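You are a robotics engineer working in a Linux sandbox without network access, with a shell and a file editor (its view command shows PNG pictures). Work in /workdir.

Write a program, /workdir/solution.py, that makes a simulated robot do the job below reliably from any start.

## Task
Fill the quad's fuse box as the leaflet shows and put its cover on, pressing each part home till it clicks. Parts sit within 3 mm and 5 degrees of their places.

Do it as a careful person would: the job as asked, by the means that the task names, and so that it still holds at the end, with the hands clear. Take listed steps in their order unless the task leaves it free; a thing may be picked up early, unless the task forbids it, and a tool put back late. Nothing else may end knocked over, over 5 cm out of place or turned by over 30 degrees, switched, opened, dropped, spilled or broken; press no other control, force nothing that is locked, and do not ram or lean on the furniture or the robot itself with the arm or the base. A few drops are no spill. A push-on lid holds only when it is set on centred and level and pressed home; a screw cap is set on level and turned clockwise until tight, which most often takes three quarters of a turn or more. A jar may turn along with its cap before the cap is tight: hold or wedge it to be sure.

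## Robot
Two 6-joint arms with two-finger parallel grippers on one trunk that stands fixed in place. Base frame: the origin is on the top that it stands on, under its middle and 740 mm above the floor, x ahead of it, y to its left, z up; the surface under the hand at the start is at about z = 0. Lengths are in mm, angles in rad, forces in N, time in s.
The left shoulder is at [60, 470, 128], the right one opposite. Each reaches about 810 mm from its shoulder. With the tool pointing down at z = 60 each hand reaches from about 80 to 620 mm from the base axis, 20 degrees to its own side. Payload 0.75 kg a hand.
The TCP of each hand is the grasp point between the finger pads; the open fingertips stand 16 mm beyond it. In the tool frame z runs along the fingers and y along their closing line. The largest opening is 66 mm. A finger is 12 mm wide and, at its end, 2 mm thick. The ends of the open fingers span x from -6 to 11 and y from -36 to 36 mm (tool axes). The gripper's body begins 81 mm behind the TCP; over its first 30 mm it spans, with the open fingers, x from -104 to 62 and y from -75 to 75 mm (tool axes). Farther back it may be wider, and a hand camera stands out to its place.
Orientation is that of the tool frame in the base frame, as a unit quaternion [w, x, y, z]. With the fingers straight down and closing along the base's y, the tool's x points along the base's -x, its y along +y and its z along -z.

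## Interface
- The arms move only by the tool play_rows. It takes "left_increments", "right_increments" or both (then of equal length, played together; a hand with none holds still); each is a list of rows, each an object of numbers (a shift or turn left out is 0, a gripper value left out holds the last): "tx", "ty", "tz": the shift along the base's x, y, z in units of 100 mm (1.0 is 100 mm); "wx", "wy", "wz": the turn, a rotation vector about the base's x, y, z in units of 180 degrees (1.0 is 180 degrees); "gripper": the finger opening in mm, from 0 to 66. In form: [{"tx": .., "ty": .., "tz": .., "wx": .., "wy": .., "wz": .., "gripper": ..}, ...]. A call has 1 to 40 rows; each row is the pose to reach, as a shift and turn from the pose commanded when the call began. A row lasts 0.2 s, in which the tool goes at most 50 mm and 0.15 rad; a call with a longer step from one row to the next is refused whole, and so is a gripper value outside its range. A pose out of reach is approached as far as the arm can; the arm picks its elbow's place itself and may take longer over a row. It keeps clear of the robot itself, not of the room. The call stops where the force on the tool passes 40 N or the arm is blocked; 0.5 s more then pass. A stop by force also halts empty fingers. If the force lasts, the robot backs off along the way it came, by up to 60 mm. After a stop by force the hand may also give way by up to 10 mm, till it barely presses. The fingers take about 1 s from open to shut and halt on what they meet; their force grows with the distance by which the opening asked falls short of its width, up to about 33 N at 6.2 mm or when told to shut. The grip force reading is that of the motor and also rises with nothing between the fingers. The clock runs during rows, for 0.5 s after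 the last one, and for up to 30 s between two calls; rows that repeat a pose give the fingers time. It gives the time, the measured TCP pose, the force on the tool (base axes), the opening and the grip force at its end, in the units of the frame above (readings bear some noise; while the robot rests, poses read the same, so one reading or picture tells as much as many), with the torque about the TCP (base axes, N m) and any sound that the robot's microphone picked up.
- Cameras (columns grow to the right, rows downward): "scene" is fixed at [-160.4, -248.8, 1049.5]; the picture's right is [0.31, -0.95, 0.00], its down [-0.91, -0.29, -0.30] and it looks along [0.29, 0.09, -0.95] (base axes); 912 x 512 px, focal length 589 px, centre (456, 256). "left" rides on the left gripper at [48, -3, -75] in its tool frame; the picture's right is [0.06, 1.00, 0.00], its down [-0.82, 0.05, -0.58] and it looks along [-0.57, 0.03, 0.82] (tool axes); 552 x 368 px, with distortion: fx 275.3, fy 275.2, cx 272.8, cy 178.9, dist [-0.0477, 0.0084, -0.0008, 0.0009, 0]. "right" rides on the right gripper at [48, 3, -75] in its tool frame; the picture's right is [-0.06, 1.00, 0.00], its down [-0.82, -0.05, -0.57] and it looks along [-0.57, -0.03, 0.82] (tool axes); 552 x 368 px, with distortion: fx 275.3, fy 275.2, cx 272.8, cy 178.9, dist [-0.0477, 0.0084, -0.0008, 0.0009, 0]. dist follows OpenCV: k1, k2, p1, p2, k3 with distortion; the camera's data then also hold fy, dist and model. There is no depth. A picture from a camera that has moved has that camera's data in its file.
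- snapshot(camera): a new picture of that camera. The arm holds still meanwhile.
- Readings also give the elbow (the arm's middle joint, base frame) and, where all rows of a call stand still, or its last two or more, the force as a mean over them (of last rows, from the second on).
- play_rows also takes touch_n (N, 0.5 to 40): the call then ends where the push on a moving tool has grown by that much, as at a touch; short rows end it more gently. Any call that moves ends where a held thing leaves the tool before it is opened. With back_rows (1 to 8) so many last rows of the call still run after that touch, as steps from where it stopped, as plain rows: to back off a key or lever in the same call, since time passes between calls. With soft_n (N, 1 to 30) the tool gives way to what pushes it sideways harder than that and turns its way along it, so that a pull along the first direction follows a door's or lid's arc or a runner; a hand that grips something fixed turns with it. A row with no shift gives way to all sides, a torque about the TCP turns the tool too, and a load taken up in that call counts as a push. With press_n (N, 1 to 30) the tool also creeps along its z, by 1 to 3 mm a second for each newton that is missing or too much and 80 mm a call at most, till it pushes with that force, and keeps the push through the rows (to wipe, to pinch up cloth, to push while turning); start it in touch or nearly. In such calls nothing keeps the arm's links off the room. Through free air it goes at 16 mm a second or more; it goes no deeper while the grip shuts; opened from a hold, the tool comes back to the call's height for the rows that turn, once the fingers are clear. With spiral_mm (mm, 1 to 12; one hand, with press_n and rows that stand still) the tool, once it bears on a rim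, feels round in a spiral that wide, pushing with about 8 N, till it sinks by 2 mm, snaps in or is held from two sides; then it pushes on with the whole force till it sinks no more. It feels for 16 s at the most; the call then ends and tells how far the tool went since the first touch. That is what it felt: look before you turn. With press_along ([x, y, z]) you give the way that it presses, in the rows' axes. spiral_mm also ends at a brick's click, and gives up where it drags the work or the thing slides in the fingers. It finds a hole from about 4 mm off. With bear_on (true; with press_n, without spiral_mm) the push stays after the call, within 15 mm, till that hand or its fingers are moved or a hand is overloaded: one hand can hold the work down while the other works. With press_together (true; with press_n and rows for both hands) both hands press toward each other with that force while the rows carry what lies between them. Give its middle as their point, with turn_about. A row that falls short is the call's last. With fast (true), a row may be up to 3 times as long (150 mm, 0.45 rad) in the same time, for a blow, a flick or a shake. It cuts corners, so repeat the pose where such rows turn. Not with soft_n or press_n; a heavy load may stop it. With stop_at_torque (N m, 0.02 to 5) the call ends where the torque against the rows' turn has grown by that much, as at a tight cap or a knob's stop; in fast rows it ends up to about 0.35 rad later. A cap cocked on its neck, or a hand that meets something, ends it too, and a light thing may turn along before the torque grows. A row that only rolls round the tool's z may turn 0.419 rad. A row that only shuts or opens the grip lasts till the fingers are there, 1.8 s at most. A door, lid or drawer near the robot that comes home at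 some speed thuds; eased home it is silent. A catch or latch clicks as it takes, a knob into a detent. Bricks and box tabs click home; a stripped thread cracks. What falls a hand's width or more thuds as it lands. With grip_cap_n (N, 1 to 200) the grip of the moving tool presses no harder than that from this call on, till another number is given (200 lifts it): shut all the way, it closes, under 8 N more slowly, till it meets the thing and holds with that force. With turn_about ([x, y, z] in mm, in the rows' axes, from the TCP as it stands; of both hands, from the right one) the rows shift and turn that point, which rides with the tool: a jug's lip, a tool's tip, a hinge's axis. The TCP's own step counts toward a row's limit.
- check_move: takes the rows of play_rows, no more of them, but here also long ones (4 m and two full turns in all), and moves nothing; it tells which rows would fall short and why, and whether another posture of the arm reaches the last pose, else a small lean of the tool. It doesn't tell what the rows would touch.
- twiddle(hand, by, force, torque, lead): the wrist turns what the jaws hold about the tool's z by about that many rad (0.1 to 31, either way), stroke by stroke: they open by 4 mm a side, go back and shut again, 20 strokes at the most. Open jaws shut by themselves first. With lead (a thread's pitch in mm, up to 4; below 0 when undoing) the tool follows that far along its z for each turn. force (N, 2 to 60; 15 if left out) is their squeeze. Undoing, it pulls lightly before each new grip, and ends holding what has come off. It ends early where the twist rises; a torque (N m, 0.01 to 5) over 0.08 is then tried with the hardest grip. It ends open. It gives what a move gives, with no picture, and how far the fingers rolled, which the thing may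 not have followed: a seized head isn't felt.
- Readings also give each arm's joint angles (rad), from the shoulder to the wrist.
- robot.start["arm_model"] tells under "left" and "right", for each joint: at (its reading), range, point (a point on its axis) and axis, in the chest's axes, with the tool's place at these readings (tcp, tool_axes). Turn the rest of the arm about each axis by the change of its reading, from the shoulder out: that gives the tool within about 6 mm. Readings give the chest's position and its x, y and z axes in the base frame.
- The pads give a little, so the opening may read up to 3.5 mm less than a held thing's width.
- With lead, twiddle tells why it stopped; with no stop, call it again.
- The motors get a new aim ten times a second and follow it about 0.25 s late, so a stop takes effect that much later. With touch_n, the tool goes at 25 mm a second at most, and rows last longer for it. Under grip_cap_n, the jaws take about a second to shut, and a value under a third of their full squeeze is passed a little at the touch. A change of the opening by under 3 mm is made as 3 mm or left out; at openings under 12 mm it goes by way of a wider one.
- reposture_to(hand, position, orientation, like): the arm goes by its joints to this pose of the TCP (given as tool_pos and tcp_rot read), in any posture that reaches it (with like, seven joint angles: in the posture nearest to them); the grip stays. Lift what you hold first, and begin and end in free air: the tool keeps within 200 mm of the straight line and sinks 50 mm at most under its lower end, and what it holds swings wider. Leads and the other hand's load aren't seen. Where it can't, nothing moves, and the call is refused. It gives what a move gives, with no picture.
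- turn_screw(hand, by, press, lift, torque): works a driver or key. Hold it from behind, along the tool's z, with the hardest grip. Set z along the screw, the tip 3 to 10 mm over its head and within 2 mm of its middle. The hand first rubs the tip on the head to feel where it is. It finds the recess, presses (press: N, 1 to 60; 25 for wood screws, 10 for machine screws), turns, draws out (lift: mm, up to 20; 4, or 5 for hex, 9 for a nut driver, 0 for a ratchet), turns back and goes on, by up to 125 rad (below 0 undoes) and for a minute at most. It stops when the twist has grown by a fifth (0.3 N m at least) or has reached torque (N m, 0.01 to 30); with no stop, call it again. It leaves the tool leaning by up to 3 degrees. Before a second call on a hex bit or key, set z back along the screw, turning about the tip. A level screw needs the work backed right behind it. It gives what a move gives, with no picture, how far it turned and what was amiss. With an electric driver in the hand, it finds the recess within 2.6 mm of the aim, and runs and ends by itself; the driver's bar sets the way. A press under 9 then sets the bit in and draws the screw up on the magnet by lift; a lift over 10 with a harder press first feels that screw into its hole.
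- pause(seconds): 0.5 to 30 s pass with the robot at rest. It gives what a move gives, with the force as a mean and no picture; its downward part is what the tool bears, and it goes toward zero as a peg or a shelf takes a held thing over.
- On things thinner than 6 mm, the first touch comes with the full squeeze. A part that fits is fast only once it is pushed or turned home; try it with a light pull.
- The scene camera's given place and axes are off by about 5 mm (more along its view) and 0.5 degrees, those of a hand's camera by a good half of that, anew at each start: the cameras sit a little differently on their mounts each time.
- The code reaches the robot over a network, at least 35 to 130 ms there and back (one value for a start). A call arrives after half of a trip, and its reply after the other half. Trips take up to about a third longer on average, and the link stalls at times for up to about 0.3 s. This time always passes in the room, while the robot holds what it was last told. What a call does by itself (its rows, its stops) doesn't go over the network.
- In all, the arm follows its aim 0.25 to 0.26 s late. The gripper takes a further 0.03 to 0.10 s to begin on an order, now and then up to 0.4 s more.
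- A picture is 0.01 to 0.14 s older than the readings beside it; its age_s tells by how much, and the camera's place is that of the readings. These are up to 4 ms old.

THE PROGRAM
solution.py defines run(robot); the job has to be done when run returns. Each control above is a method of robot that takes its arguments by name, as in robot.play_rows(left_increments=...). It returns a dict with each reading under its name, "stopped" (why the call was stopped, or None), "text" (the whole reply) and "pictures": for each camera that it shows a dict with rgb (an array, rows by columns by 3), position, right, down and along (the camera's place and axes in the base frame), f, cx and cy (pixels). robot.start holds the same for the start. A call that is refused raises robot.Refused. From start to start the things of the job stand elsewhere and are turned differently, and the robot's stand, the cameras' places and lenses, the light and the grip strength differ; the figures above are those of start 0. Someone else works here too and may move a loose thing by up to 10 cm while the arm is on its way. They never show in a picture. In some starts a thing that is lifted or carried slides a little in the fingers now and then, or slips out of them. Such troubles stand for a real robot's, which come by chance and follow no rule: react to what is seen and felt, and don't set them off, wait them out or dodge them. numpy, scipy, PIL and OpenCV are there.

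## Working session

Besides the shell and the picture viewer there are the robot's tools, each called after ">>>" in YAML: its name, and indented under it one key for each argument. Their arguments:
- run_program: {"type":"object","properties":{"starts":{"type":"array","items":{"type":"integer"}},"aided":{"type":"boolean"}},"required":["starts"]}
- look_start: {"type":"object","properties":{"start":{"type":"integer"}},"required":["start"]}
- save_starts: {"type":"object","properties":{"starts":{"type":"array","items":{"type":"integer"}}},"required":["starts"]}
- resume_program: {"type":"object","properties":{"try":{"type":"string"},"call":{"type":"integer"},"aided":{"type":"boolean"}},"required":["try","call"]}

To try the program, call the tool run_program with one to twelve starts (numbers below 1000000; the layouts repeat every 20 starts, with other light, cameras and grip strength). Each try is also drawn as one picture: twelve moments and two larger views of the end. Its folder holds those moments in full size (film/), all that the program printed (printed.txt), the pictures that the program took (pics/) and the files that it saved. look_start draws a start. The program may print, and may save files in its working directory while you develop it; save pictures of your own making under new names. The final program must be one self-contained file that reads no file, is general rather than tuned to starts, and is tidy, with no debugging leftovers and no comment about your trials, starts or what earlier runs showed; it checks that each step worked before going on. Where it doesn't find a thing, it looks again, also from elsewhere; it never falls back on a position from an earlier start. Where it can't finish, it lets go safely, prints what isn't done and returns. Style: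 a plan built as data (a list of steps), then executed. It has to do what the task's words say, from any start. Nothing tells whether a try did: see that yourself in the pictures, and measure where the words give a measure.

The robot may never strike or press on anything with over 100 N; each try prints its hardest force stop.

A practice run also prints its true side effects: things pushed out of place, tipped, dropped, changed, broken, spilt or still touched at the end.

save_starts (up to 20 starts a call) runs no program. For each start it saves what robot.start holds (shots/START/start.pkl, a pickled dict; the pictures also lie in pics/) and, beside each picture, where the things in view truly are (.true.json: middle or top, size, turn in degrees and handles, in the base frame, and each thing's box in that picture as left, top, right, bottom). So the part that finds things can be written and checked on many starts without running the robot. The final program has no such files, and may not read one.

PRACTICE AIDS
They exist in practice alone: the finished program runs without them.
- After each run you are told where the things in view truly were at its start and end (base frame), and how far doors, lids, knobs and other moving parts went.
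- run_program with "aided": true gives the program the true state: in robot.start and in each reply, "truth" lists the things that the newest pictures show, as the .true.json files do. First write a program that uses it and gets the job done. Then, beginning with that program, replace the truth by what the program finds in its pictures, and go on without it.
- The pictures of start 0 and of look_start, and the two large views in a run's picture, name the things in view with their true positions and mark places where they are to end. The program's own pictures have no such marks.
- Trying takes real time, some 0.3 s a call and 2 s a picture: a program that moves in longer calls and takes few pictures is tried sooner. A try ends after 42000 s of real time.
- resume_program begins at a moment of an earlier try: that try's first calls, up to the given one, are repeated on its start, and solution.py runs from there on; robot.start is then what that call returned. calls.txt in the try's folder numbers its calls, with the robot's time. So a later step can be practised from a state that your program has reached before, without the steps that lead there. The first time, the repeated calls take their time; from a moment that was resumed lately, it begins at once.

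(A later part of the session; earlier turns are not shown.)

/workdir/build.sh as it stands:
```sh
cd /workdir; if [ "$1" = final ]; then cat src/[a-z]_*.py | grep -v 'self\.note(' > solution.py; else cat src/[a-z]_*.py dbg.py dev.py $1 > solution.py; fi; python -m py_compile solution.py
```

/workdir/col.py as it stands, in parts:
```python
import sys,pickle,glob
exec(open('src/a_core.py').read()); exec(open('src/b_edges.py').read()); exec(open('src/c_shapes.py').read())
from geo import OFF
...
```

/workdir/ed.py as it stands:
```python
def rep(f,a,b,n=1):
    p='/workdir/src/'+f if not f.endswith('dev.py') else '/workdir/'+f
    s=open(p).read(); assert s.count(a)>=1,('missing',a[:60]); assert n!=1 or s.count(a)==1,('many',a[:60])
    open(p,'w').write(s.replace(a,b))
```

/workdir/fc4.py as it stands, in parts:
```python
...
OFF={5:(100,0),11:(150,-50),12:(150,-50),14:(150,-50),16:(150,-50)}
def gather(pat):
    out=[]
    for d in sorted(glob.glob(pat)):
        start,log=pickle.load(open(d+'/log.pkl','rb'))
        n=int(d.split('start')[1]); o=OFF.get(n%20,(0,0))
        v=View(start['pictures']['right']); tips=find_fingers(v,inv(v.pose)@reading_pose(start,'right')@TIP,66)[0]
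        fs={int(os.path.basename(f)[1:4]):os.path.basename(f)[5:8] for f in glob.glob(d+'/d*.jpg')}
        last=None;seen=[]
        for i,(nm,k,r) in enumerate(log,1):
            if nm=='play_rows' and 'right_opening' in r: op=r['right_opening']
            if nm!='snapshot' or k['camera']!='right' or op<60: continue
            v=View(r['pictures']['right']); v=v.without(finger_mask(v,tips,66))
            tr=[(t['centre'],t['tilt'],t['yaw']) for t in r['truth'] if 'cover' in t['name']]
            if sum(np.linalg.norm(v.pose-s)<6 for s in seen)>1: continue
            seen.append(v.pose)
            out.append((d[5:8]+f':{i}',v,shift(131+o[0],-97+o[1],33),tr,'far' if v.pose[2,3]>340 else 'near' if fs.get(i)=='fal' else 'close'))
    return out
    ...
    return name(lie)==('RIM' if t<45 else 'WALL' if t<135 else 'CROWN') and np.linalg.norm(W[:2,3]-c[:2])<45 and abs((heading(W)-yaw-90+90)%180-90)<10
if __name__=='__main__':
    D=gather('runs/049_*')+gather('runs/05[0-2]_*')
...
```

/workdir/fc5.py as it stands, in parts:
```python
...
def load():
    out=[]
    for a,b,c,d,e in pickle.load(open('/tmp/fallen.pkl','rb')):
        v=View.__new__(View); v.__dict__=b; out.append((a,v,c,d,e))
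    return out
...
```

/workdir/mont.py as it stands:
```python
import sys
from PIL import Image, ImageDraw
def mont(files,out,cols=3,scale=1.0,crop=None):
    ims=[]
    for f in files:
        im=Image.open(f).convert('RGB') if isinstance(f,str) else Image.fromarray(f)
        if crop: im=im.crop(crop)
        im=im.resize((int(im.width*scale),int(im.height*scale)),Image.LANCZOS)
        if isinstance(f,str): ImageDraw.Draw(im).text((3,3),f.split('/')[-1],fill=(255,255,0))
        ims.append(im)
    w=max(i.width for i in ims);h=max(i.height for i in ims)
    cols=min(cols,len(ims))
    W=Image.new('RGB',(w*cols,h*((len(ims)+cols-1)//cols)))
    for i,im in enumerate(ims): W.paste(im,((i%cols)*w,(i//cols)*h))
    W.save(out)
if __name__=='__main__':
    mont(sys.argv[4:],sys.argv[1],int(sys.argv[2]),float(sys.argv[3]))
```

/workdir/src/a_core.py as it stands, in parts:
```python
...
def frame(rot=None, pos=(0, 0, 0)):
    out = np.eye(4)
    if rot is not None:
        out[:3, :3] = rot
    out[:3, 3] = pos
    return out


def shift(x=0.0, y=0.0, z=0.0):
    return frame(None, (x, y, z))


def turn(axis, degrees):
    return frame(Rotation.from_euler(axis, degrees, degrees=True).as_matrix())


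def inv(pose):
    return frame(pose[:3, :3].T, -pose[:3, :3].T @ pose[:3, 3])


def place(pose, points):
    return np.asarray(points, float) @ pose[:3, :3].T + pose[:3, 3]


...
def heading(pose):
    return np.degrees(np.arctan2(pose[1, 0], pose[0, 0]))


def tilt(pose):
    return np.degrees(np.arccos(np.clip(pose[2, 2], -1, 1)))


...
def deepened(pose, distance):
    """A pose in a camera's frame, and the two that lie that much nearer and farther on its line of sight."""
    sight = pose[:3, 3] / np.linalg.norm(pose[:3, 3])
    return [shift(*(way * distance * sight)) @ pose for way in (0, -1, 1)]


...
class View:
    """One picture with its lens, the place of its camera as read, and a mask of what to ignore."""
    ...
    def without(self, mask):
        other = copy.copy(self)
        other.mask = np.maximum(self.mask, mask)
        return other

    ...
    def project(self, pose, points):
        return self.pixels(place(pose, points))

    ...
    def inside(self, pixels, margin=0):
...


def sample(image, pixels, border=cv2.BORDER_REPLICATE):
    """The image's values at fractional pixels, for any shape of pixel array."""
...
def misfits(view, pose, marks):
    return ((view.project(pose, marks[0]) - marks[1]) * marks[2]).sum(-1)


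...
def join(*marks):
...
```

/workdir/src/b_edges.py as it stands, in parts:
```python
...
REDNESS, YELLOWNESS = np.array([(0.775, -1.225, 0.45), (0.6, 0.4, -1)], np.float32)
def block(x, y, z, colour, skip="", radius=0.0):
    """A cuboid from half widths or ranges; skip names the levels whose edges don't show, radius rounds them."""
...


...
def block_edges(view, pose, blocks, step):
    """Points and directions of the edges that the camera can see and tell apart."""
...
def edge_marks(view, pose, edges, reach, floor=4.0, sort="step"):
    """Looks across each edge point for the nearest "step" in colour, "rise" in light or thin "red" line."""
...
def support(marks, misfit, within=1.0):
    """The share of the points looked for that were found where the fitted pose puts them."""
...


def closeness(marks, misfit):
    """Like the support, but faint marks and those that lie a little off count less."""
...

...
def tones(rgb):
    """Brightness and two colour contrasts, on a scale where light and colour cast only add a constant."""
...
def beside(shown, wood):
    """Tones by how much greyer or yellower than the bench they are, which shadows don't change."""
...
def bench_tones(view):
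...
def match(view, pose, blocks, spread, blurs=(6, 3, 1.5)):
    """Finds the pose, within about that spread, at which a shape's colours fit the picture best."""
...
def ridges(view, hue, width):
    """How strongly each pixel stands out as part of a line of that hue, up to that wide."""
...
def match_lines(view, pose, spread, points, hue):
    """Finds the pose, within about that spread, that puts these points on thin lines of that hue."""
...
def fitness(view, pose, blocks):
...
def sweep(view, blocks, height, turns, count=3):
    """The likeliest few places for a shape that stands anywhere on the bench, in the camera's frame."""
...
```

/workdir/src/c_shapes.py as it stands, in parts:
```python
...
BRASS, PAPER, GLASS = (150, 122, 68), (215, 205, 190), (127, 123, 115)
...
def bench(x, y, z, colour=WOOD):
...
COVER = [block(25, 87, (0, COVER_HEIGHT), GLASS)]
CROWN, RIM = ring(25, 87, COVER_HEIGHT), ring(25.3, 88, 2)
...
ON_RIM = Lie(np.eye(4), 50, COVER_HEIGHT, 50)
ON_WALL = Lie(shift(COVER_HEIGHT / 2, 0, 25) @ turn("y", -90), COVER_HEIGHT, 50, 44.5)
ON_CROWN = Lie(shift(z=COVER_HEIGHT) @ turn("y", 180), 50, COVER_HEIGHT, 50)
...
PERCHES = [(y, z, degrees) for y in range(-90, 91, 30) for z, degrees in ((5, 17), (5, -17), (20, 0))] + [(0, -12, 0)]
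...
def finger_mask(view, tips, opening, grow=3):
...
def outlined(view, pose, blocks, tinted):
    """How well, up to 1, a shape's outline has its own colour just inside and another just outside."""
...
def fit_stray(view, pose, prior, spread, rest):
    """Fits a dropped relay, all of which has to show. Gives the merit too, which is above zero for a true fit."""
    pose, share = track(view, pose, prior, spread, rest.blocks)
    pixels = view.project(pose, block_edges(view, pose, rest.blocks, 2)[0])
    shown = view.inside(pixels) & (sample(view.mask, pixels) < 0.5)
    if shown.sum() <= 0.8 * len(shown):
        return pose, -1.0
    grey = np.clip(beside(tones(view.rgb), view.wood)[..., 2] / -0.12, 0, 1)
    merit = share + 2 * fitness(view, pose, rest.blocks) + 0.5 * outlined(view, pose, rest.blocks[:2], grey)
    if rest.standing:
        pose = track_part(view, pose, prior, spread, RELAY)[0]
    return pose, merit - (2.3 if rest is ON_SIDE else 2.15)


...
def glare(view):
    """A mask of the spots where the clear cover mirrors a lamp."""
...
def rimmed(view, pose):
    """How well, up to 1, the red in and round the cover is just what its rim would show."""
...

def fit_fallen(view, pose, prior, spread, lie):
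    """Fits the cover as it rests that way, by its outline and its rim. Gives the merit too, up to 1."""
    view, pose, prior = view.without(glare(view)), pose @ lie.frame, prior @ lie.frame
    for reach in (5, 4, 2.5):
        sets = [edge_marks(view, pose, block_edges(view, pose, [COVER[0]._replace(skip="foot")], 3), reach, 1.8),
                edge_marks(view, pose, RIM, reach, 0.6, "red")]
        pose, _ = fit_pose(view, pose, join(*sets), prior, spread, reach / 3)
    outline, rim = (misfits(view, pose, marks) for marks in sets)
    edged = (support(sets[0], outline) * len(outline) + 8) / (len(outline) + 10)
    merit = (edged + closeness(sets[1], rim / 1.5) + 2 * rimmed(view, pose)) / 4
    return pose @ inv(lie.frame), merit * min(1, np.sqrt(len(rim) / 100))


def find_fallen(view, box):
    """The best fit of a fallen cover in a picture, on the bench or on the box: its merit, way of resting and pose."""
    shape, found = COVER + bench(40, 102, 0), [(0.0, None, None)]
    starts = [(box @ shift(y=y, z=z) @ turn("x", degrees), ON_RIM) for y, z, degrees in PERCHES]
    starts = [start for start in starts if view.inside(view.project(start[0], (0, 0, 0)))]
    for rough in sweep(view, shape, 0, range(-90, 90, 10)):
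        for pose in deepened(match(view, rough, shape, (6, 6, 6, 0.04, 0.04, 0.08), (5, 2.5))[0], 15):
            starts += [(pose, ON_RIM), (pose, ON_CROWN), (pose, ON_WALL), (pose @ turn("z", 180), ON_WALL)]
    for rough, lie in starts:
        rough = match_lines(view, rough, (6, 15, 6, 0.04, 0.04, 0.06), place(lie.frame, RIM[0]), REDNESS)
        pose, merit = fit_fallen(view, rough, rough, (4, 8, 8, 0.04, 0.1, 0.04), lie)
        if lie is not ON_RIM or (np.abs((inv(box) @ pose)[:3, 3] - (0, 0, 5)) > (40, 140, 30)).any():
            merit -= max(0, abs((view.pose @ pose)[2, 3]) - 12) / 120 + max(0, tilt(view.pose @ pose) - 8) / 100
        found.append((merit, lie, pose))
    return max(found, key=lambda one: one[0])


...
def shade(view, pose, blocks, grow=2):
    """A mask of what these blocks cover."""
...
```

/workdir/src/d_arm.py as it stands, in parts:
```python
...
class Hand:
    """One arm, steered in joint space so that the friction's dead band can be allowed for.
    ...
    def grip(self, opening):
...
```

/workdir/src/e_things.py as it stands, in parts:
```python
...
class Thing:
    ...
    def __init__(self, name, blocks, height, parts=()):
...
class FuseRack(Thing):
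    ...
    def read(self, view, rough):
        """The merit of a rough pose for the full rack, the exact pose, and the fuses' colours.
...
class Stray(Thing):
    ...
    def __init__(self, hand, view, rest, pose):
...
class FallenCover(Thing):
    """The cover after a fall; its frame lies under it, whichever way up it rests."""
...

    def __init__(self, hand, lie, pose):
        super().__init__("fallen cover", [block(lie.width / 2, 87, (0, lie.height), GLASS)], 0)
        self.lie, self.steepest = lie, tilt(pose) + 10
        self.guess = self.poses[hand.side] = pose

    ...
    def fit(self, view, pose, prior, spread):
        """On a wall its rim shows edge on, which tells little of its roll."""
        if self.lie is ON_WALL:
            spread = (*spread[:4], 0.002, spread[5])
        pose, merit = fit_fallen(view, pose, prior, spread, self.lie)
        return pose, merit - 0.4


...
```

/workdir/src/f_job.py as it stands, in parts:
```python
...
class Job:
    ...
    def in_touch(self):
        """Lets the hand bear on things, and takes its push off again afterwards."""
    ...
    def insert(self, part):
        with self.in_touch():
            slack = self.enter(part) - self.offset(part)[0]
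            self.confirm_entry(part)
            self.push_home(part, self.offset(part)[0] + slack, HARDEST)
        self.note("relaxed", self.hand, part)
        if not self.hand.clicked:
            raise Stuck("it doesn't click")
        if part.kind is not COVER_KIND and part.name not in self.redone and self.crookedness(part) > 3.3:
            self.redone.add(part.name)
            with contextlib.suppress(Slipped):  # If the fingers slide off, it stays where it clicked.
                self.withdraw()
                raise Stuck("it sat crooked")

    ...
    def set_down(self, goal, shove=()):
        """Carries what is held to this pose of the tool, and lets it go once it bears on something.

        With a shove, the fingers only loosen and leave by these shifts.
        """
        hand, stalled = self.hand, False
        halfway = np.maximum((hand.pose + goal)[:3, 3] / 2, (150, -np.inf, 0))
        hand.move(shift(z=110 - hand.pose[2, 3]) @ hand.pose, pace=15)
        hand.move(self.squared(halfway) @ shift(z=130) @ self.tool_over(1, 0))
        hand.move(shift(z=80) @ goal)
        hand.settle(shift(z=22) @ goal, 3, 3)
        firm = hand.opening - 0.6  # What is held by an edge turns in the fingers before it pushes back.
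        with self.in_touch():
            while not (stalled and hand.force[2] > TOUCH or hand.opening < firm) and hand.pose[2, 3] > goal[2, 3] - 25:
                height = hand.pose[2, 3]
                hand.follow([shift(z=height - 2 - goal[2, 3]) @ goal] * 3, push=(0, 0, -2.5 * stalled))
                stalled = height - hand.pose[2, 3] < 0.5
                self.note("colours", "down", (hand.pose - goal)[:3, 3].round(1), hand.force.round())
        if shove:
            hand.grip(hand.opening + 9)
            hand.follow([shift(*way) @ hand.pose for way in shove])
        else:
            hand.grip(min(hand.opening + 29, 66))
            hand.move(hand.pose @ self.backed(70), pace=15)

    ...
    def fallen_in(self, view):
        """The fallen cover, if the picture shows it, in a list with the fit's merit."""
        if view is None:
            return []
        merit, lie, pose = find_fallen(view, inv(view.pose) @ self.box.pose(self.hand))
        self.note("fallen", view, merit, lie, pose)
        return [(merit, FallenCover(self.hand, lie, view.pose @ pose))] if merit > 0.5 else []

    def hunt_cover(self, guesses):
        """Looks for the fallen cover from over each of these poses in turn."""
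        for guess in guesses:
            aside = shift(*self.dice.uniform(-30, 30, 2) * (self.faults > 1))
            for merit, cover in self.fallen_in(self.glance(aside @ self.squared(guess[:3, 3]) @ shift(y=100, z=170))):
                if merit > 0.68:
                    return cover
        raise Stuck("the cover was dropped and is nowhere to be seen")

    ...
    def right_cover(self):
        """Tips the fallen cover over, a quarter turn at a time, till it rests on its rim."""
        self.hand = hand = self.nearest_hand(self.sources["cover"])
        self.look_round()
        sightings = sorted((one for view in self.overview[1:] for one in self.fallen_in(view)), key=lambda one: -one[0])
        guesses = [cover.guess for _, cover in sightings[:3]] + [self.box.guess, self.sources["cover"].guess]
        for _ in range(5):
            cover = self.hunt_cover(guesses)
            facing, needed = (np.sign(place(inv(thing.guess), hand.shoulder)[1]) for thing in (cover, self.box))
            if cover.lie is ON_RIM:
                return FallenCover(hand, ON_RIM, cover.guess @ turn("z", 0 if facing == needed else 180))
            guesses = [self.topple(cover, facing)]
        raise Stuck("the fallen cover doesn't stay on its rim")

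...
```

View /tmp/m.png

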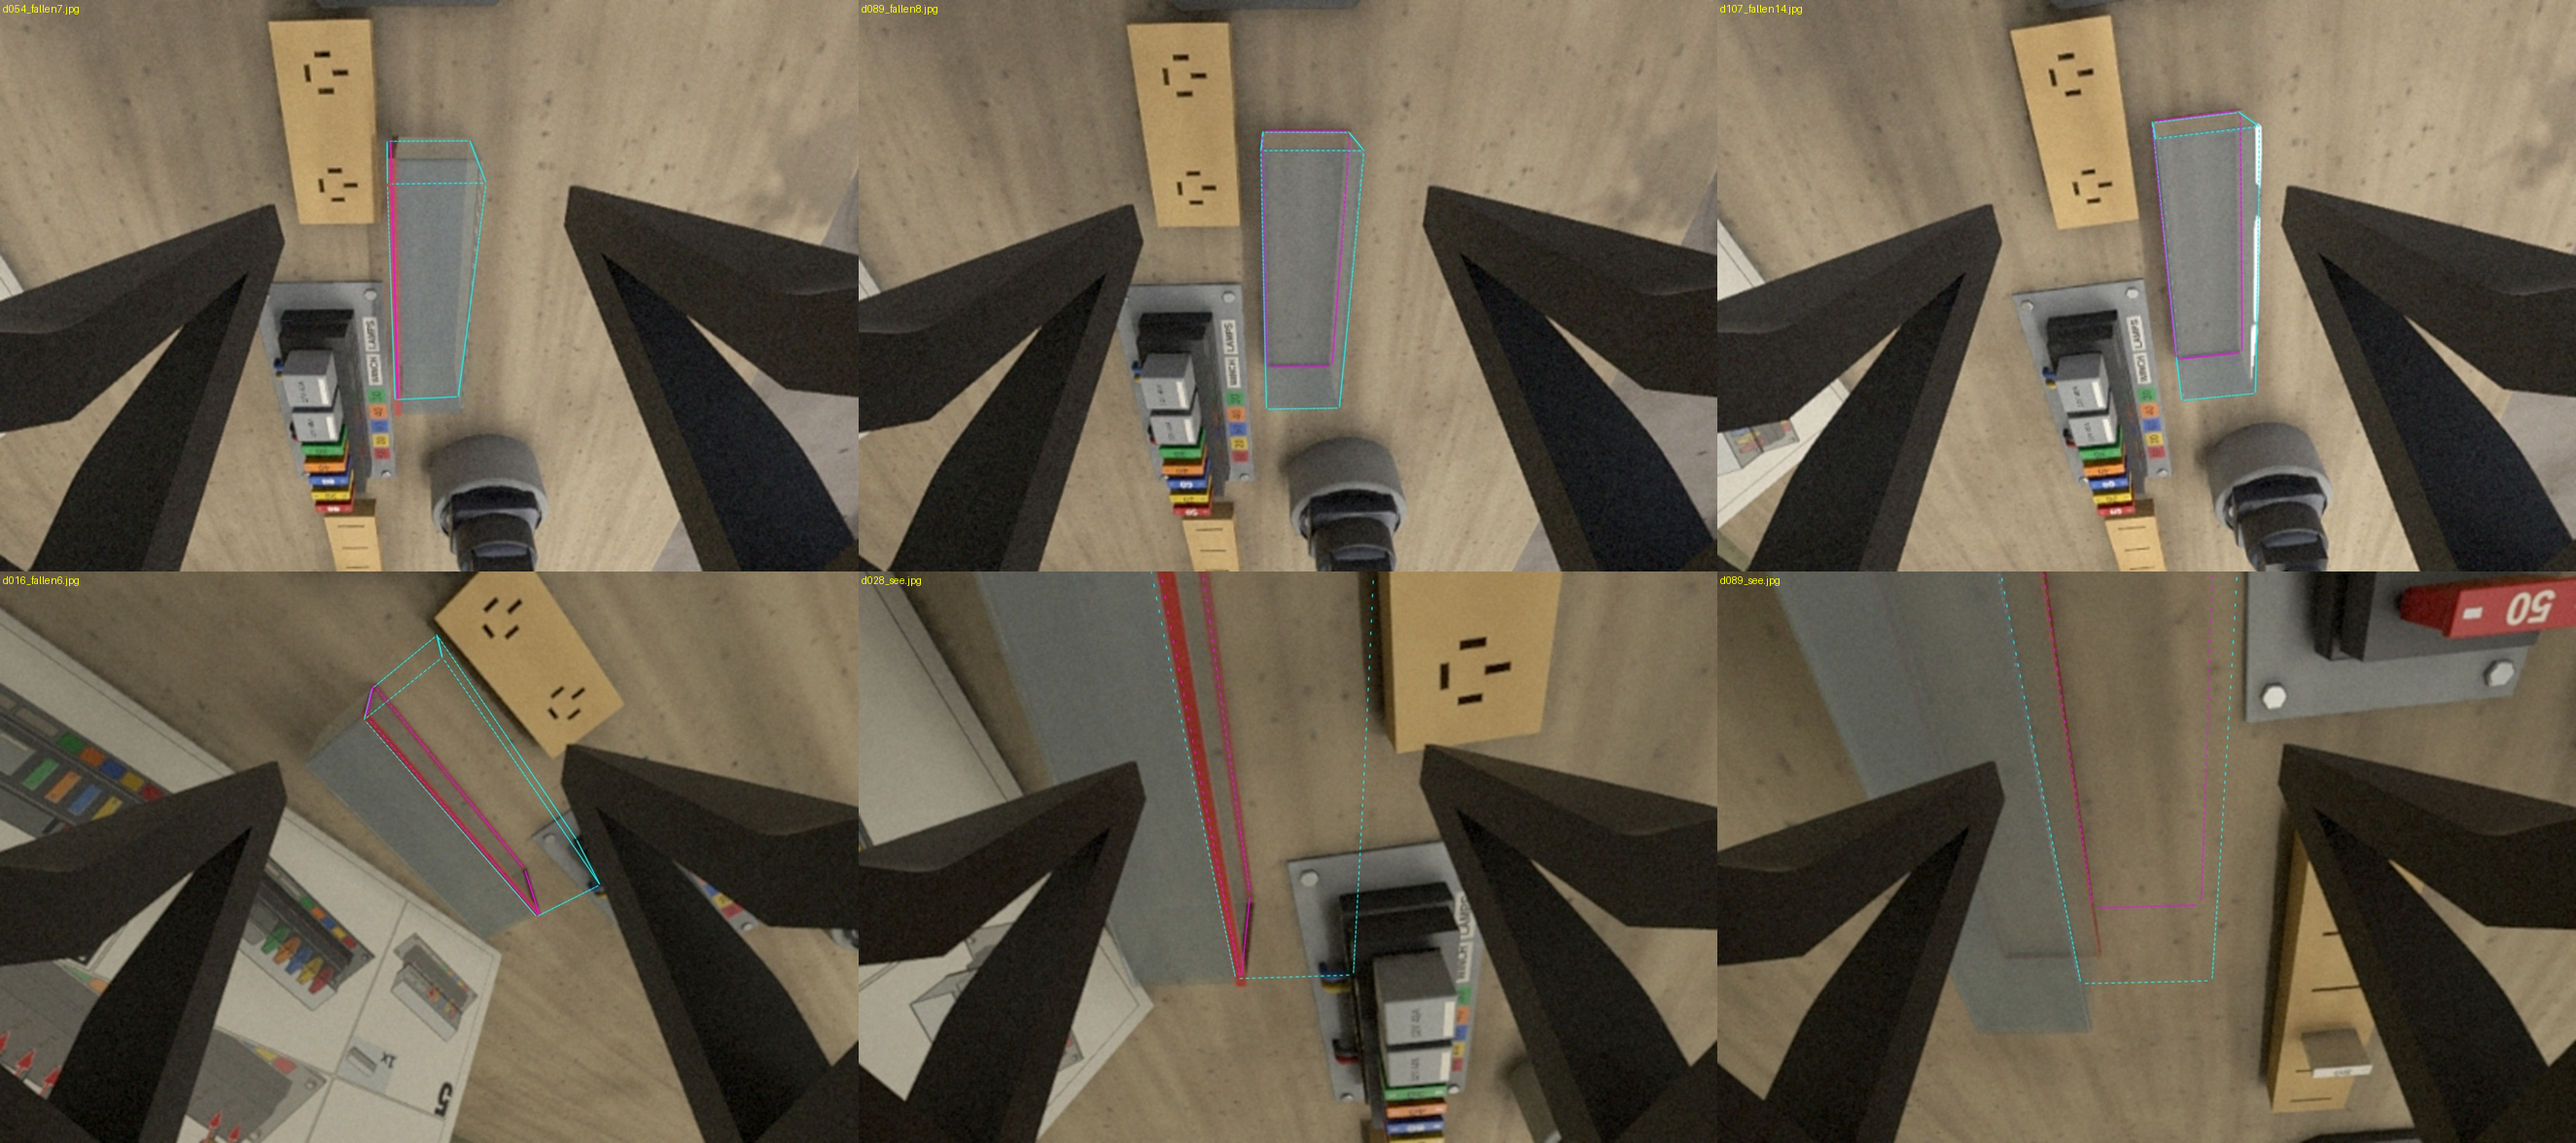

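```bash
cd /workdir && cat dbg.py | head -60; sed -n 145,170p src/b_edges.py; sed -n 268,322p src/b_edges.py; sed -n 98,143p src/b_edges.py; cat fc6.py | head -50
```

```text
import pickle, os
np.set_printoptions(precision=2,suppress=True,linewidth=220)
class Rec:
    def __init__(s,robot): s.r=robot; s.start=robot.start; s.Refused=robot.Refused; s.log=[]; s.f=open('log.tmp','wb')
    def __getattr__(s,n):
        def f(**k):
            r=getattr(s.r,n)(**k); s.log.append(n); pickle.dump((n,k,r),s.f); return r
        return f
    def save(s):
        s.f.close(); f=open('log.tmp','rb'); pickle.dump((s.start,[pickle.load(f) for _ in s.log]),open('log.pkl','wb')); os.remove('log.tmp')
def draw(view,items,name,s=2):
    im=cv2.resize((255*(view.rgb/255.)**.75).astype(np.uint8),None,fx=s,fy=s,interpolation=cv2.INTER_CUBIC)
    for k,(pose,blocks) in enumerate(items):
        edges=block_edges(view,pose,blocks,2.5) if isinstance(blocks,list) else blocks
        here,al,n,_=edge_frames(view,pose,*edges)
        for p,a in zip(here,al):
            if abs(p).max()<2000: cv2.line(im,tuple((((p-a*1.+.5)*s-.5)*16).astype(int).tolist()),tuple((((p+a*1.+.5)*s-.5)*16).astype(int).tolist()),[(0,255,255),(255,0,255),(255,255,255)][k%3],1,cv2.LINE_AA,4)
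    if name: cv2.imwrite(name+".jpg",im[...,::-1])
    return im
def pd(T):
    u=untwist(T); return np.r_[u[:3],np.degrees(u[3:])]
def tones(rgb):
    """Brightness and two colour contrasts, on a scale where light and colour cast only add a constant."""
    axes = np.array([(0.2, 0.2, 0.2), (1, -1, 0), (0.5, 0.5, -1)], np.float32)
    return np.log(np.asarray(rgb, np.float32) + 12) @ axes.T


def beside(shown, wood):
    """Tones by how much greyer or yellower than the bench they are, which shadows don't change."""
    return np.clip(shown - wood, (0, 0, -0.25), (0, 0, 0.3)).astype(np.float32)


def bench_tones(view):
    pixels = view.project(inv(view.pose), BENCH)
    shown = tones(sample(view.rgb, pixels)[view.inside(pixels) & (sample(view.mask, pixels) < 0.5)])
    return np.median(shown[shown[:, 2] > np.percentile(shown[:, 2], 25)], 0)


def free_in(view, points):
    """Which points of the base's frame the picture shows to be free, by the bare bench behind them."""
    pixels = view.project(inv(view.pose), points)
    shown = tones(sample(cv2.GaussianBlur(view.rgb, (0, 0), 1.5), pixels)) - bench_tones(view)
    bare = np.linalg.norm(shown * (0.2, 1.4, 1), axis=-1) < 0.12
    return bare & view.inside(pixels) & (sample(view.mask, pixels) < 0.5)


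def blurred(values, weight, sigma):
def match(view, pose, blocks, spread, blurs=(6, 3, 1.5)):
    """Finds the pose, within about that spread, at which a shape's colours fit the picture best."""
    return climb(pose, spread, blurs, lambda best, blur: colour_scorer(view, best, blocks, blur))


def ridges(view, hue, width):
    """How strongly each pixel stands out as part of a line of that hue, up to that wide."""
    tinged = cv2.GaussianBlur(view.rgb @ hue, (0, 0), 1.5)
    return cv2.morphologyEx(tinged, cv2.MORPH_TOPHAT, cv2.getStructuringElement(cv2.MORPH_ELLIPSE, (width, width)))


def match_lines(view, pose, spread, points, hue):
    """Finds the pose, within about that spread, that puts these points on thin lines of that hue."""
    ridge = ridges(view, hue, 13)
    ridge = np.clip((ridge - np.median(ridge)) * 60 / view.rgb.mean(), 0, 1.5 if hue is REDNESS else 5)

    def scorer_for(best, blur):
        pixels = view.project(best, points)
        shown = points[view.inside(pixels, 8) & (sample(view.mask, pixels) < 0.5)]
        image = cv2.GaussianBlur(ridge / max(ridge.max(), 1), (0, 0), blur) * max(1, blur / 2)

        def scorer(poses):
            moved_points = shown @ poses[:, :3, :3].transpose(0, 2, 1) + poses[:, None, :3, 3]
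            return sample(image, view.pixels(moved_points), cv2.BORDER_CONSTANT).mean(1)

        return scorer if len(shown) >= 20 else None

    return climb(pose, spread, (7, 4, 1.5), scorer_for)[0]


def fitness(view, pose, blocks):
    scorer = colour_scorer(view, pose, blocks, 2)
    return float(scorer(pose[None])[0]) if scorer else -1.0


def sweep(view, blocks, height, turns, count=3):
    """The likeliest few places for a shape that stands anywhere on the bench, in the camera's frame."""
    spots = BENCH + (0, 0, height)
    seen = place(inv(view.pose), spots)
    spots = spots[view.inside(view.pixels(seen)) & (seen[:, 2] > 50) & (np.abs(seen[:, :2]).max(1) < 1.2 * seen[:, 2])]
    if len(spots) == 0:
        return []
    points, wanted = skin(np.array([0, 0, 5000.0]), blocks, 6)
    keep = np.random.default_rng(0).permutation(len(points))[:160]
    image = plain(view, 5 * view.focal[0] / np.median(place(inv(view.pose), spots)[:, 2]))
    vectors = np.zeros((len(spots) * len(turns), 6))
    vectors[:, :3], vectors[:, 5] = np.repeat(spots, len(turns), 0), np.tile(np.radians(turns), len(spots))
    poses = inv(view.pose) @ twists(vectors)
    scores, found = likeness(view, image, poses, points[keep], wanted[keep]), []
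    for _ in range(count):
        best = scores.argmax()
        found.append(poses[best])
        same = np.linalg.norm(vectors[:, :2] - vectors[best, :2], axis=1) < 40
        scores[same & (np.cos(vectors[:, 5] - vectors[best, 5]) > 0)] = -1
    return found
def edge_frames(view, pose, points, tangents):
    here = view.project(pose, points)
    along = view.project(pose, points + 0.5 * tangents) - here
    size = np.linalg.norm(along, axis=1, keepdims=True) + 1e-9
    along = along / size
    return here, along, np.c_[-along[:, 1], along[:, 0]], 2 * size[:, 0]


def edge_marks(view, pose, edges, reach, floor=4.0, sort="step"):
    """Looks across each edge point for the nearest "step" in colour, "rise" in light or thin "red" line."""
    points, tangents = edges
    here, along, normal, size = edge_frames(view, pose, points, tangents)
    keep = view.inside(here, 3) & (place(pose, points)[:, 2] > 15) & (size > 0.35) & (sample(view.mask, here) < 0.5)
    points, here, along, normal = points[keep], here[keep], along[keep], normal[keep]
    offsets = np.arange(-reach - 0.5, reach + 0.6, 0.5)
    span = np.arange(-5.5, 5.6) if sort == "red" else np.arange(-2.5, 2.6)

    def profile(across):
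        grid = here[:, None, None] + (offsets + across)[:, None, None] * normal[:, None, None]
        return sample(view.rgb, grid + span[:, None] * along[:, None, None]).mean(2)

    if sort == "red":
        steep = ((profile(-1) + profile(0) + profile(1)) / 3 - (profile(-4) + profile(4)) / 2) @ REDNESS
    else:
        change = (profile(1) + profile(0.5) - profile(-0.5) - profile(-1)) / 2
        steep = change.sum(2) / np.sqrt(3) if sort == "rise" else np.linalg.norm(change, axis=2)
    middle = steep[:, 1:-1]
    peaks = (middle >= steep[:, :-2]) & (middle > steep[:, 2:]) & (middle > floor)
    merit = peaks * np.sqrt(np.abs(middle)) * np.exp(-0.5 * (offsets[1:-1] / (0.6 * reach)) ** 2)
    rows, best = np.arange(len(points)), merit.argmax(1) + 1
    found = offsets[best] + 0.5 * vertex(steep[rows, best - 1], steep[rows, best], steep[rows, best + 1])
    weights = peaks.any(1) * np.clip(steep[rows, best] / (4 * floor), 0, 1)
    return points, here + found[:, None] * normal, normal, weights


def support(marks, misfit, within=1.0):
    """The share of the points looked for that were found where the fitted pose puts them."""
    return float(((marks[3] > 0) & (np.abs(misfit) < within)).sum() / max(len(misfit), 1))


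def closeness(marks, misfit):
    """Like the support, but faint marks and those that lie a little off count less."""
    return float((marks[3] / (1 + (misfit / 0.6) ** 2)).sum() / max(len(misfit), 1))


# ---------------------------------------------------------------- colours of known shapes
exec(open('fc5.py').read().split("def job")[0])
R=pickle.load(open('/tmp/fc5.pkl','rb'))
def merit(c):
    nm,ok,f,W,b,k=c
    perched=nm=='RIM' and (np.abs(b[:2])<(40,140)).all() and b[2]>-20
    m=((f[0]*f[5]+8)/(f[5]+10)+f[2]+2*f[3])/4*min(1,np.sqrt(f[6]/100))
    return m-(0 if perched else max(0,abs(W[2,3])-12)/120+max(0,tilt(W)-8)/100)
for d,kind,tr,out in R:
    good=[c for c in out if c[1]]; bad=[c for c in out if not c[1]]
    s=f'{d:8}{kind:5}'
    for grp in (good,bad):
        if grp:
            c=max(grp,key=merit); s+=f' | {c[0]:5} {merit(c):.2f} {np.round(c[2][:5],2)} {c[2][5]:3} {c[2][6]:3} z{c[3][2,3]:4.0f} t{tilt(c[3]):3.0f}'
        else: s+=' | '+' '*57
    if good or kind=='near' or merit(c)>.55: print(s)
```

```bash
cd /workdir && cat > fc7.py <<'EOF'
import sys,glob,re,pickle,multiprocessing as mp
src=''.join(open(f).read() for f in sorted(glob.glob('src/[a-z]_*.py')))+open('dbg.py').read()
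exec(src)
def gather():
    out=[]
    for d in sorted(glob.glob('runs/0[456][0-9]_*')):
        if int(d[5:8])<49 or not os.path.exists(d+'/log.pkl'): continue
        L=[l.split() for l in open(d+'/notes.txt')]
        calls=[int(w[0]) for w in L if w[1]=='fallen']
        near=[c for c in calls if calls.count(c)==1]
        start,log=pickle.load(open(d+'/log.pkl','rb'))
        n=int(d.split('start')[-1]); o={5:(100,0),11:(150,-50),12:(150,-50),14:(150,-50),16:(150,-50)}.get(n%20,(0,0))
        class R: pass
        R.start=start; hand=Hand(R,'right')
        last=None
        for i,(name,k,r) in enumerate(log):
            for t in r.get('truth',[]) or []:
                if 'cover' in t['name']: last=(t['centre'],t['tilt'],t['yaw'])
            if i+1 in near and name=='snapshot':
                v=View(r['pictures']['right']); v=v.without(finger_mask(v,hand.seen_tips,66))
                out.append((f'{d[5:8]}/{i+1}',v,last,shift(131+o[0],-97+o[1],33)))
    return out
if __name__=='__main__':
    D=gather(); pickle.dump(D,open('/tmp/fc7.pkl','wb')); print(len(D))
EOF
python fc7.py
cat > fc8.py <<'EOF'
exec(open('fc7.py').read().split('def gather')[0])
D=pickle.load(open('/tmp/fc7.pkl','rb'))
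def feats(view,pose,lie):
    P=pose@lie.frame; v=view.without(glare(view))
    sets = [edge_marks(v, P, block_edges(v, P, [COVER[0]._replace(skip="foot")], 3), 2.5, 1.8), edge_marks(v, P, RIM, 2.5, 0.6, "red")]
    outline, rim = (misfits(v, P, m) for m in sets)
    edged = (support(sets[0], outline) * len(outline) + 8) / (len(outline) + 10)
    grey=np.clip(beside(tones(v.rgb),bench_tones(view))[...,2]/-0.12,0,1)
    top=shade(v,pose,[block(lie.width/2-3,84,(lie.height-.1,lie.height),None)],0)*(1-v.mask)
    allb=shade(v,P,COVER,0)*(1-v.mask)
    pix=v.project(P,RIM[0]); ok=v.inside(pix)&(sample(v.mask,pix)<.5)
    red=sample(ridges(v,REDNESS,17),pix)[ok]/np.median(v.rgb) if ok.any() else [0]
    return np.array([edged,closeness(sets[1],rim/1.5),rimmed(v,P),(grey*top).sum()/max(top.sum(),1),(grey*allb).sum()/max(allb.sum(),1),np.percentile(red,75),len(outline),len(rim)])
def job(d):
    name,view,tr,box=d; box=inv(view.pose)@box
    shape=COVER + bench(40, 102, 0); out=[]
    starts = [(box @ shift(y=y, z=z) @ turn("x", degrees), ON_RIM) for y, z, degrees in PERCHES]
    starts = [start for start in starts if view.inside(view.project(start[0], (0, 0, 0)))]
    for rough in sweep(view, shape, 0, range(-90, 90, 10)):
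        for pose in deepened(match(view, rough, shape, (6, 6, 6, 0.04, 0.04, 0.08), (5, 2.5))[0], 15):
            starts += [(pose, ON_RIM), (pose, ON_CROWN), (pose, ON_WALL), (pose @ turn("z", 180), ON_WALL)]
    for rough, lie in starts:
        rough = match_lines(view, rough, (6, 15, 6, 0.04, 0.04, 0.06), place(lie.frame, RIM[0]), REDNESS)
        pose, merit = fit_fallen(view, rough, rough, (4, 8, 8, 0.04, 0.1, 0.04), lie)
        if lie is not ON_RIM or (np.abs((inv(box) @ pose)[:3, 3] - (0, 0, 5)) > (40, 140, 30)).any():
            merit -= max(0, abs((view.pose @ pose)[2, 3]) - 12) / 120 + max(0, tilt(view.pose @ pose) - 8) / 100
        out.append((merit,'RIM' if lie is ON_RIM else 'WALL' if lie is ON_WALL else 'CROWN',pose,feats(view,pose,lie)))
    return out
if __name__=='__main__':
    with mp.Pool(2) as p: R=p.map(job,D)
    pickle.dump(R,open('/tmp/fc8.pkl','wb'))
EOF
export OMP_NUM_THREADS=1; time python fc8.py
```

```text
122
real	8m10.037s
user	15m18.048s
sys	0m13.467s
```

```bash
cd /workdir && ls -la /tmp/fc7.pkl /tmp/fc8.pkl && cat > fc9.py <<'EOF'
exec(open('fc7.py').read().split('def gather')[0])
D=pickle.load(open('/tmp/fc7.pkl','rb')); R=pickle.load(open('/tmp/fc8.pkl','rb'))
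LIES={'RIM':ON_RIM,'WALL':ON_WALL,'CROWN':ON_CROWN}
def label(view,tr,c):
    if tr is None: return False
    centre,tl,yaw=tr
    want='RIM' if tl<45 else 'WALL' if tl<135 else 'CROWN'
    P=view.pose@c[2]@LIES[c[1]].frame@shift(z=23)
    dyaw=(heading(view.pose@c[2])-(yaw+90)+90)%180-90
    if tl>135: dyaw=min(abs(dyaw),abs((heading(view.pose@c[2])+(yaw+90)+90)%180-90))
    return c[1]==want and abs(P[0,3]-centre[0])<22 and abs(P[1,3]-centre[1])<42 and abs(dyaw)<12
if __name__=='__main__':
  for (name,view,tr,box),out in zip(D,R):
    good=[c for c in out if label(view,tr,c)]; bad=[c for c in out if not label(view,tr,c)]
    s=f'{name:8}'
    best=0
    for grp in (good,bad):
        if grp:
            c=max(grp,key=lambda c:c[0]); best=max(best,c[0]); s+=f'|{c[1][0]} {c[0]:.2f} '+' '.join(f'{100*x:3.0f}' for x in c[3][:6])
        else: s+='|'+' '*30
    if best>.55: print(s)
EOF
python fc9.py
```

```text
-rw-r--r-- 1 agent agent 396606563 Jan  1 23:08 /tmp/fc7.pkl
-rw-r--r-- 1 agent agent   1805856 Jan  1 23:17 /tmp/fc8.pkl
049/15  |W 0.82  87 100  96  94  88  81|C 0.74  80  83  67  99  92  80
049/19  |W 0.85  79 100  93  95  88  87|C 0.71  80  81  58  99  92  81
049/47  |W 0.74  62 100  92  95  89  88|C 0.71  80  80  61  99  92  82
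049/51  |W 0.85  84 100  96  95  88  85|C 0.70  80  77  62  99  92  81
049/55  |W 0.87  64  88  94  95  90  76|C 0.72  80  75  61  99  92  76
049/98  |R 0.85  94  98  74 100  93  11|R 0.68  80  70  62  92  87  11
050/15  |C 0.87  86  98  82  98  89  27|W 0.63  71  99  42  99  95  24
050/38  |C 0.87  85  99  83  98  91  25|W 0.65  74  99  43  99  96  23
050/61  |C 0.89  96  97  82  98  92  26|W 0.65  77  99  57  97  92  31
050/84  |C 0.87  84  98  84  99  93  26|W 0.66  78  99  44  99  97  24
050/107 |C 0.90  96  93  86  99  93  26|W 0.65  68 100  44  99  96  26
050/130 |C 0.83  68  98  83  98  90  24|W 0.65  76  99  54  96  88  26
050/163 |C 0.86  88  94  82  98  90  26|W 0.65  82  99  40  98  90  19
050/187 |C 0.88  90  97  83  98  91  27|W 0.62  75  99  56  97  90  28
050/209 |C 0.89  97  98  81  99  92  28|W 0.62  72  99  56  98  92  31
051/15  |R 0.74  93  68  67  99  94  40|R 0.55  47  59  59  91  87  40
052/15  |C 0.90  87  95  89 100  93  30|W 0.63  77  99  64  98  93  35
052/47  |C 0.90  86  95  90 100  92  30|W 0.63  76  99  63  99  93  34
052/80  |C 0.92  91  99  89 100  94  28|W 0.70  89  99  59  95  89  32
052/115 |C 0.91  89  98  88 100  93  29|W 0.67  84 100  63  99  93  35
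052/150 |C 0.92  94  99  88 100  93  32|W 0.68  87 100  65  99  95  35
052/182 |C 0.93  91  97  90  99  91  28|W 0.63  77 100  56  92  85  32
052/216 |C 0.91  92  96  89  99  91  28|W 0.62  71 100  56  95  90  32
052/250 |C 0.91  91  96  89  99  91  27|W 0.62  68 100  60  92  85  32
052/283 |C 0.92  93  94  90  99  92  27|W 0.66  75 100  59  96  91  32
053/15  |C 0.89  85  97  86  97  88  26|W 0.63  68 100  67  64  58  27
053/57  |W 0.92  96  96  89  92  87  68|W 0.82  91  83  76  93  88  68
053/101 |W 0.93  96  97  90  93  87  69|R 0.76  85  75  71 100  85  69
053/146 |R 0.78  93  88  69 100  94  13|W 0.71  88  80  59 100  93  13
054/15  |C 0.90  87  94  88  99  93  30|W 0.63  75 100  64  98  93  35
054/63  |W 0.92  90  98  91  93  89  84|R 0.61  58  59  73  92  88  83
054/102 |W 0.92  91  96  91  95  89  90|R 0.37  72  23  25  61  60  36
054/130 |W 0.91  89  93  90  95  89  88|R 0.38  60  36  28  87  87  31
054/172 |W 0.94  95  96  93  95  89  72|W 0.79  83  79  81  94  89  73
054/201 |W 0.90  87  90  92  94  88  78|C 0.63  81  76  48  99  83  79
054/232 |W 0.91  86  94  92  94  87  79|C 0.57  87  46  51  92  77  80
054/267 |W 0.89  77  94  93  95  87  80|C 0.67  90  76  51  99  83  81
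054/303 |W 0.92  92  93  92  94  88  79|W 0.55  24  82  85  64  45  78
054/335 |W 0.93  94  92  93  95  88  80|C 0.66  88  76  50  99  83  81
054/365 |W 0.91  92  89  92  96  87  85|R 0.43  69  36  33  94  82  35
055/15  |C 0.90  86  95  89  99  93  29|W 0.63  79  98  63  95  88  34
055/64  |C 0.86  86  98  87  99  92  38|W 0.71  66  99  59  95  90  42
055/113 |C 0.83  84  98  85  99  92  35|W 0.70  64  99  58  95  90  40
055/163 |C 0.84  91  80  82 100  93  35|W 0.68  67  98  54  94  90  38
055/201 |C 0.87  82  91  88  99  92  39|W 0.72  66 100  61  97  92  45
055/253 |W 0.88  71  99  96  95  90  87|C 0.49  61  56  48 100  93  81
056/15  |C 0.89  84  94  89 100  93  29|W 0.63  76  99  64  99  93  34
056/57  |W 0.91  87  98  90  96  90  76|C 0.58  86  63  42 100  88  73
056/79  |W 0.90  93  90  89  96  90  81|C 0.50  72  65  38 100  88  71
056/152 |W 0.86  83  88  88  97  90  75|C 0.49  78  58  38 100  87  74
056/216 |W 0.92  90  98  90  96  90  75|C 0.52  79  59  39 100  87  71
056/300 |R 0.80  85  93  71 100  93   9|W 0.49  53  97  49  94  87  10
057/15  |C 0.91  89  95  89 100  93  29|W 0.62  73  99  63  99  93  36
057/57  |W 0.90  85  99  90  96  90  76|C 0.58  89  62  42 100  88  74
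057/79  |W 0.88  87  88  88  96  90  80|C 0.51  61  66  39  99  84  70
057/163 |R 0.75  96  89  57 100  97   8|W 0.48  59  95  43 100  92   8
058/15  |C 0.90  89  94  87 100  93  30|W 0.64  81  99  63  96  88  34
058/55  |W 0.93  92  99  90  97  90  75|C 0.56  83  64  42 100  87  70
058/96  |                              |C 0.95  93  98  95  10  24  45
058/126 |C 0.95  92  98  94  11  22  39|W 0.58  93  61  39  12  23  38
058/167 |W 0.93  86  99  93  96  89  77|C 0.58  90  57  45 100  87  70
058/209 |R 0.71  89  90  54 100  95   9|W 0.55  59  91  35  98  89   9
059/16  |                              |W 0.84  58  91  94  23  21  78
059/47  |W 0.90  91  87  91  95  78  79|C 0.51  78  65  40  97  81  77
059/82  |R 0.70  89  85  50 100  94  12|R 0.46  75  55  26  25  41  14
059/108 |R 0.76  92  91  60 100  91  13|W 0.58  70  96  59  94  85  16
060/15  |C 0.89  89  97  84  97  88  25|W 0.65  74  99  43  98  94  22
060/54  |W 0.89  80  95  89  96  89  72|W 0.86  71  96  88  45  35  72
060/107 |R 0.63  95  86  36 100  96   7|C 0.56  67  88  39  99  80   7
060/111 |R 0.67  94  93  39 100  94   7|R 0.49  68  54  38  17  39  19
060/137 |R 0.67  89  93  45 100  88   8|C 0.68  89  88  51  94  72   8
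060/211 |R 0.67  88  93  47 100  91   8|W 0.62  91  86  38  92  82   8
060/215 |R 0.59  96  77  31 100  96   5|W 0.51  82  81  20 100  92   5
060/223 |                              |R 0.61  93  80  53  99  88   7
060/227 |                              |W 0.61  84  97  47  65  38  11
060/249 |R 0.67  91  94  41 100  94   7|W 0.56  73  96  38  97  88   7
060/275 |R 0.64  88  89  39 100  93   7|W 0.53  68  87  29  97  87   6
060/279 |R 0.63  90  85  39 100  98   7|W 0.55  75  92  35 100  94   8
060/283 |R 0.65  90  90  42 100  91   8|W 0.59  82  91  34  95  85   7
060/291 |                              |W 0.66  76  97  51  65  55  11
060/309 |R 0.64  87  91  38 100  98   7|W 0.50  69  96  37 100  94   8
060/343 |R 0.57  95  73  31 100  96   4|R 0.49  77  57  31  20  43  19
060/370 |R 0.66  97  94  37 100  96   7|C 0.54  91  91  49 100  90   7
```

```bash
cd /workdir/runs && python ../mont.py /tmp/m.png 2 0.6 058_start1153/d126_fallen*.jpg 060_start1149/d223_fallen*.jpg
```

```text
(no output)
```

View /tmp/m.png

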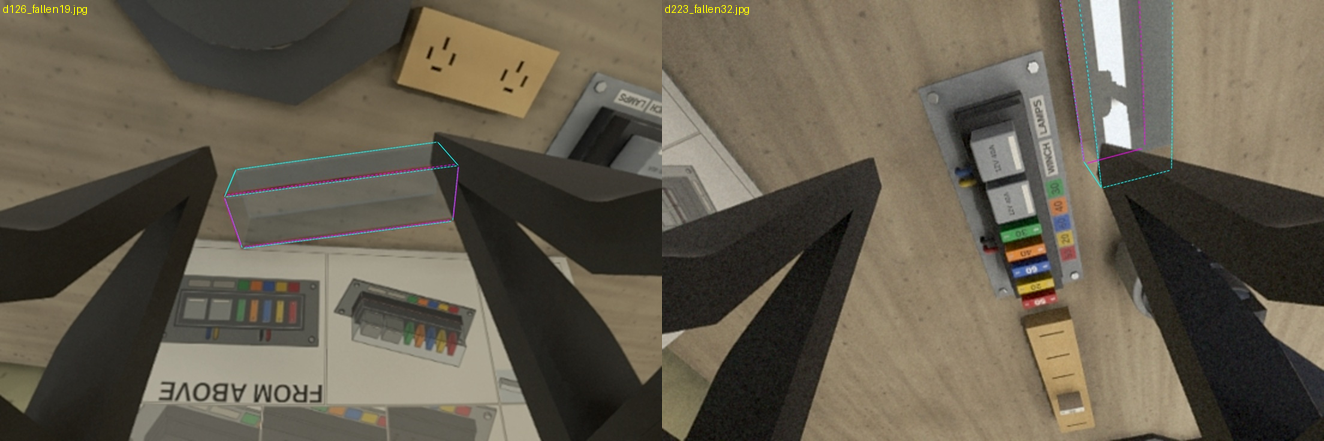

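```bash
cd /workdir && cat > /tmp/e.py <<'EOF'
from ed import rep
rep('c_shapes.py','''def fit_fallen(view, pose, prior, spread, lie):
    """Fits the cover as it rests that way, by its outline and its rim. Gives the merit too, up to 1."""
''','''def plausible(view, pose, lie, wood):
    """Up to 1, how far the cover's upper face is greyer than the bench, and a rim that lies bare is bright."""
    face = shade(view, pose, [block(lie.width / 2 - 3, 84, (lie.height, lie.height), None)], 0) * (1 - view.mask)
    grey = (greyness(view, wood) * face).sum() / max(face.sum(), 1)
    pixels = view.project(pose @ lie.frame, RIM[0])
    red = sample(ridges(view, REDNESS, 17), pixels)[view.inside(pixels) & (sample(view.mask, pixels) < 0.5)]
    bright = 1 if lie is ON_RIM else np.percentile(np.r_[red, 0], 75) / np.median(view.rgb) / 0.18
    return min(1, grey / 0.8, bright)


def fit_fallen(view, pose, prior, spread, lie, wood):
    """Fits the cover as it rests that way, by its outline and its rim. Gives the merit too, up to 1."""
''')
rep('c_shapes.py','''    merit = (edged + closeness(sets[1], rim / 1.5) + 2 * rimmed(view, pose)) / 4
    return pose @ inv(lie.frame), merit * min(1, np.sqrt(len(rim) / 100))
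''','''    merit = (edged + closeness(sets[1], rim / 1.5) + 2 * rimmed(view, pose)) / 4
    pose = pose @ inv(lie.frame)
    return pose, merit * min(1, np.sqrt(len(rim) / 100)) * plausible(view, pose, lie, wood)
''')
rep('c_shapes.py','def find_fallen(view, box):','def find_fallen(view, box, wood):')
rep('c_shapes.py','(4, 8, 8, 0.04, 0.1, 0.04), lie)','(4, 8, 8, 0.04, 0.1, 0.04), lie, wood)')
rep('c_shapes.py','''    grey = np.clip(beside(tones(view.rgb), view.wood)[..., 2] / -0.12, 0, 1)
    merit = share + 2 * fitness(view, pose, rest.blocks) + 0.5 * outlined(view, pose, rest.blocks[:2], grey)
''','''    grey = outlined(view, pose, rest.blocks[:2], greyness(view, view.wood))
    merit = share + 2 * fitness(view, pose, rest.blocks) + 0.5 * grey
''')
rep('b_edges.py','''def bench_tones(view):''','''def greyness(view, wood):
    """For each pixel, from 0 to 1, how much greyer than the bench it is."""
    return np.clip(beside(tones(view.rgb), wood)[..., 2] / -0.12, 0, 1)


def bench_tones(view):''')
rep('e_things.py','''    def __init__(self, hand, lie, pose):
        super().__init__("fallen cover", [block(lie.width / 2, 87, (0, lie.height), GLASS)], 0)
        self.lie, self.steepest = lie, tilt(pose) + 10
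''','''    def __init__(self, hand, lie, pose, wood):
        super().__init__("fallen cover", [block(lie.width / 2, 87, (0, lie.height), GLASS)], 0)
        self.lie, self.wood, self.steepest = lie, wood, tilt(pose) + 10
''')
rep('e_things.py','fit_fallen(view, pose, prior, spread, self.lie)','fit_fallen(view, pose, prior, spread, self.lie, self.wood)')
rep('f_job.py','''        merit, lie, pose = find_fallen(view, inv(view.pose) @ self.box.pose(self.hand))
''','''        wood = np.median([bench_tones(wide) for wide in self.overview[1:]], 0)
        merit, lie, pose = find_fallen(view, inv(view.pose) @ self.box.pose(self.hand), wood)
''')
rep('f_job.py','FallenCover(self.hand, lie, view.pose @ pose))] if merit > 0.5','FallenCover(self.hand, lie, view.pose @ pose, wood))] if merit > 0.45')
rep('f_job.py','if merit > 0.68:','if merit > 0.58:')
rep('f_job.py','''cover.guess @ turn("z", 0 if facing == needed else 180))''','''cover.guess @ turn("z", 180 * (facing != needed)), cover.wood)''')
rep('f_job.py','''        with self.in_touch():
            while not (stalled''','''        with contextlib.suppress(Slipped), self.in_touch():
            while not (stalled''')
rep('f_job.py','hand.grip(hand.opening + 9)','hand.grip(firm + 9)')
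rep('f_job.py','hand.grip(min(hand.opening + 29, 66))','hand.grip(min(firm + 29, 66))')
EOF
PYTHONPATH=. python /tmp/e.py && sh build.sh t_res3.py && echo ok
```

```text
ok
```

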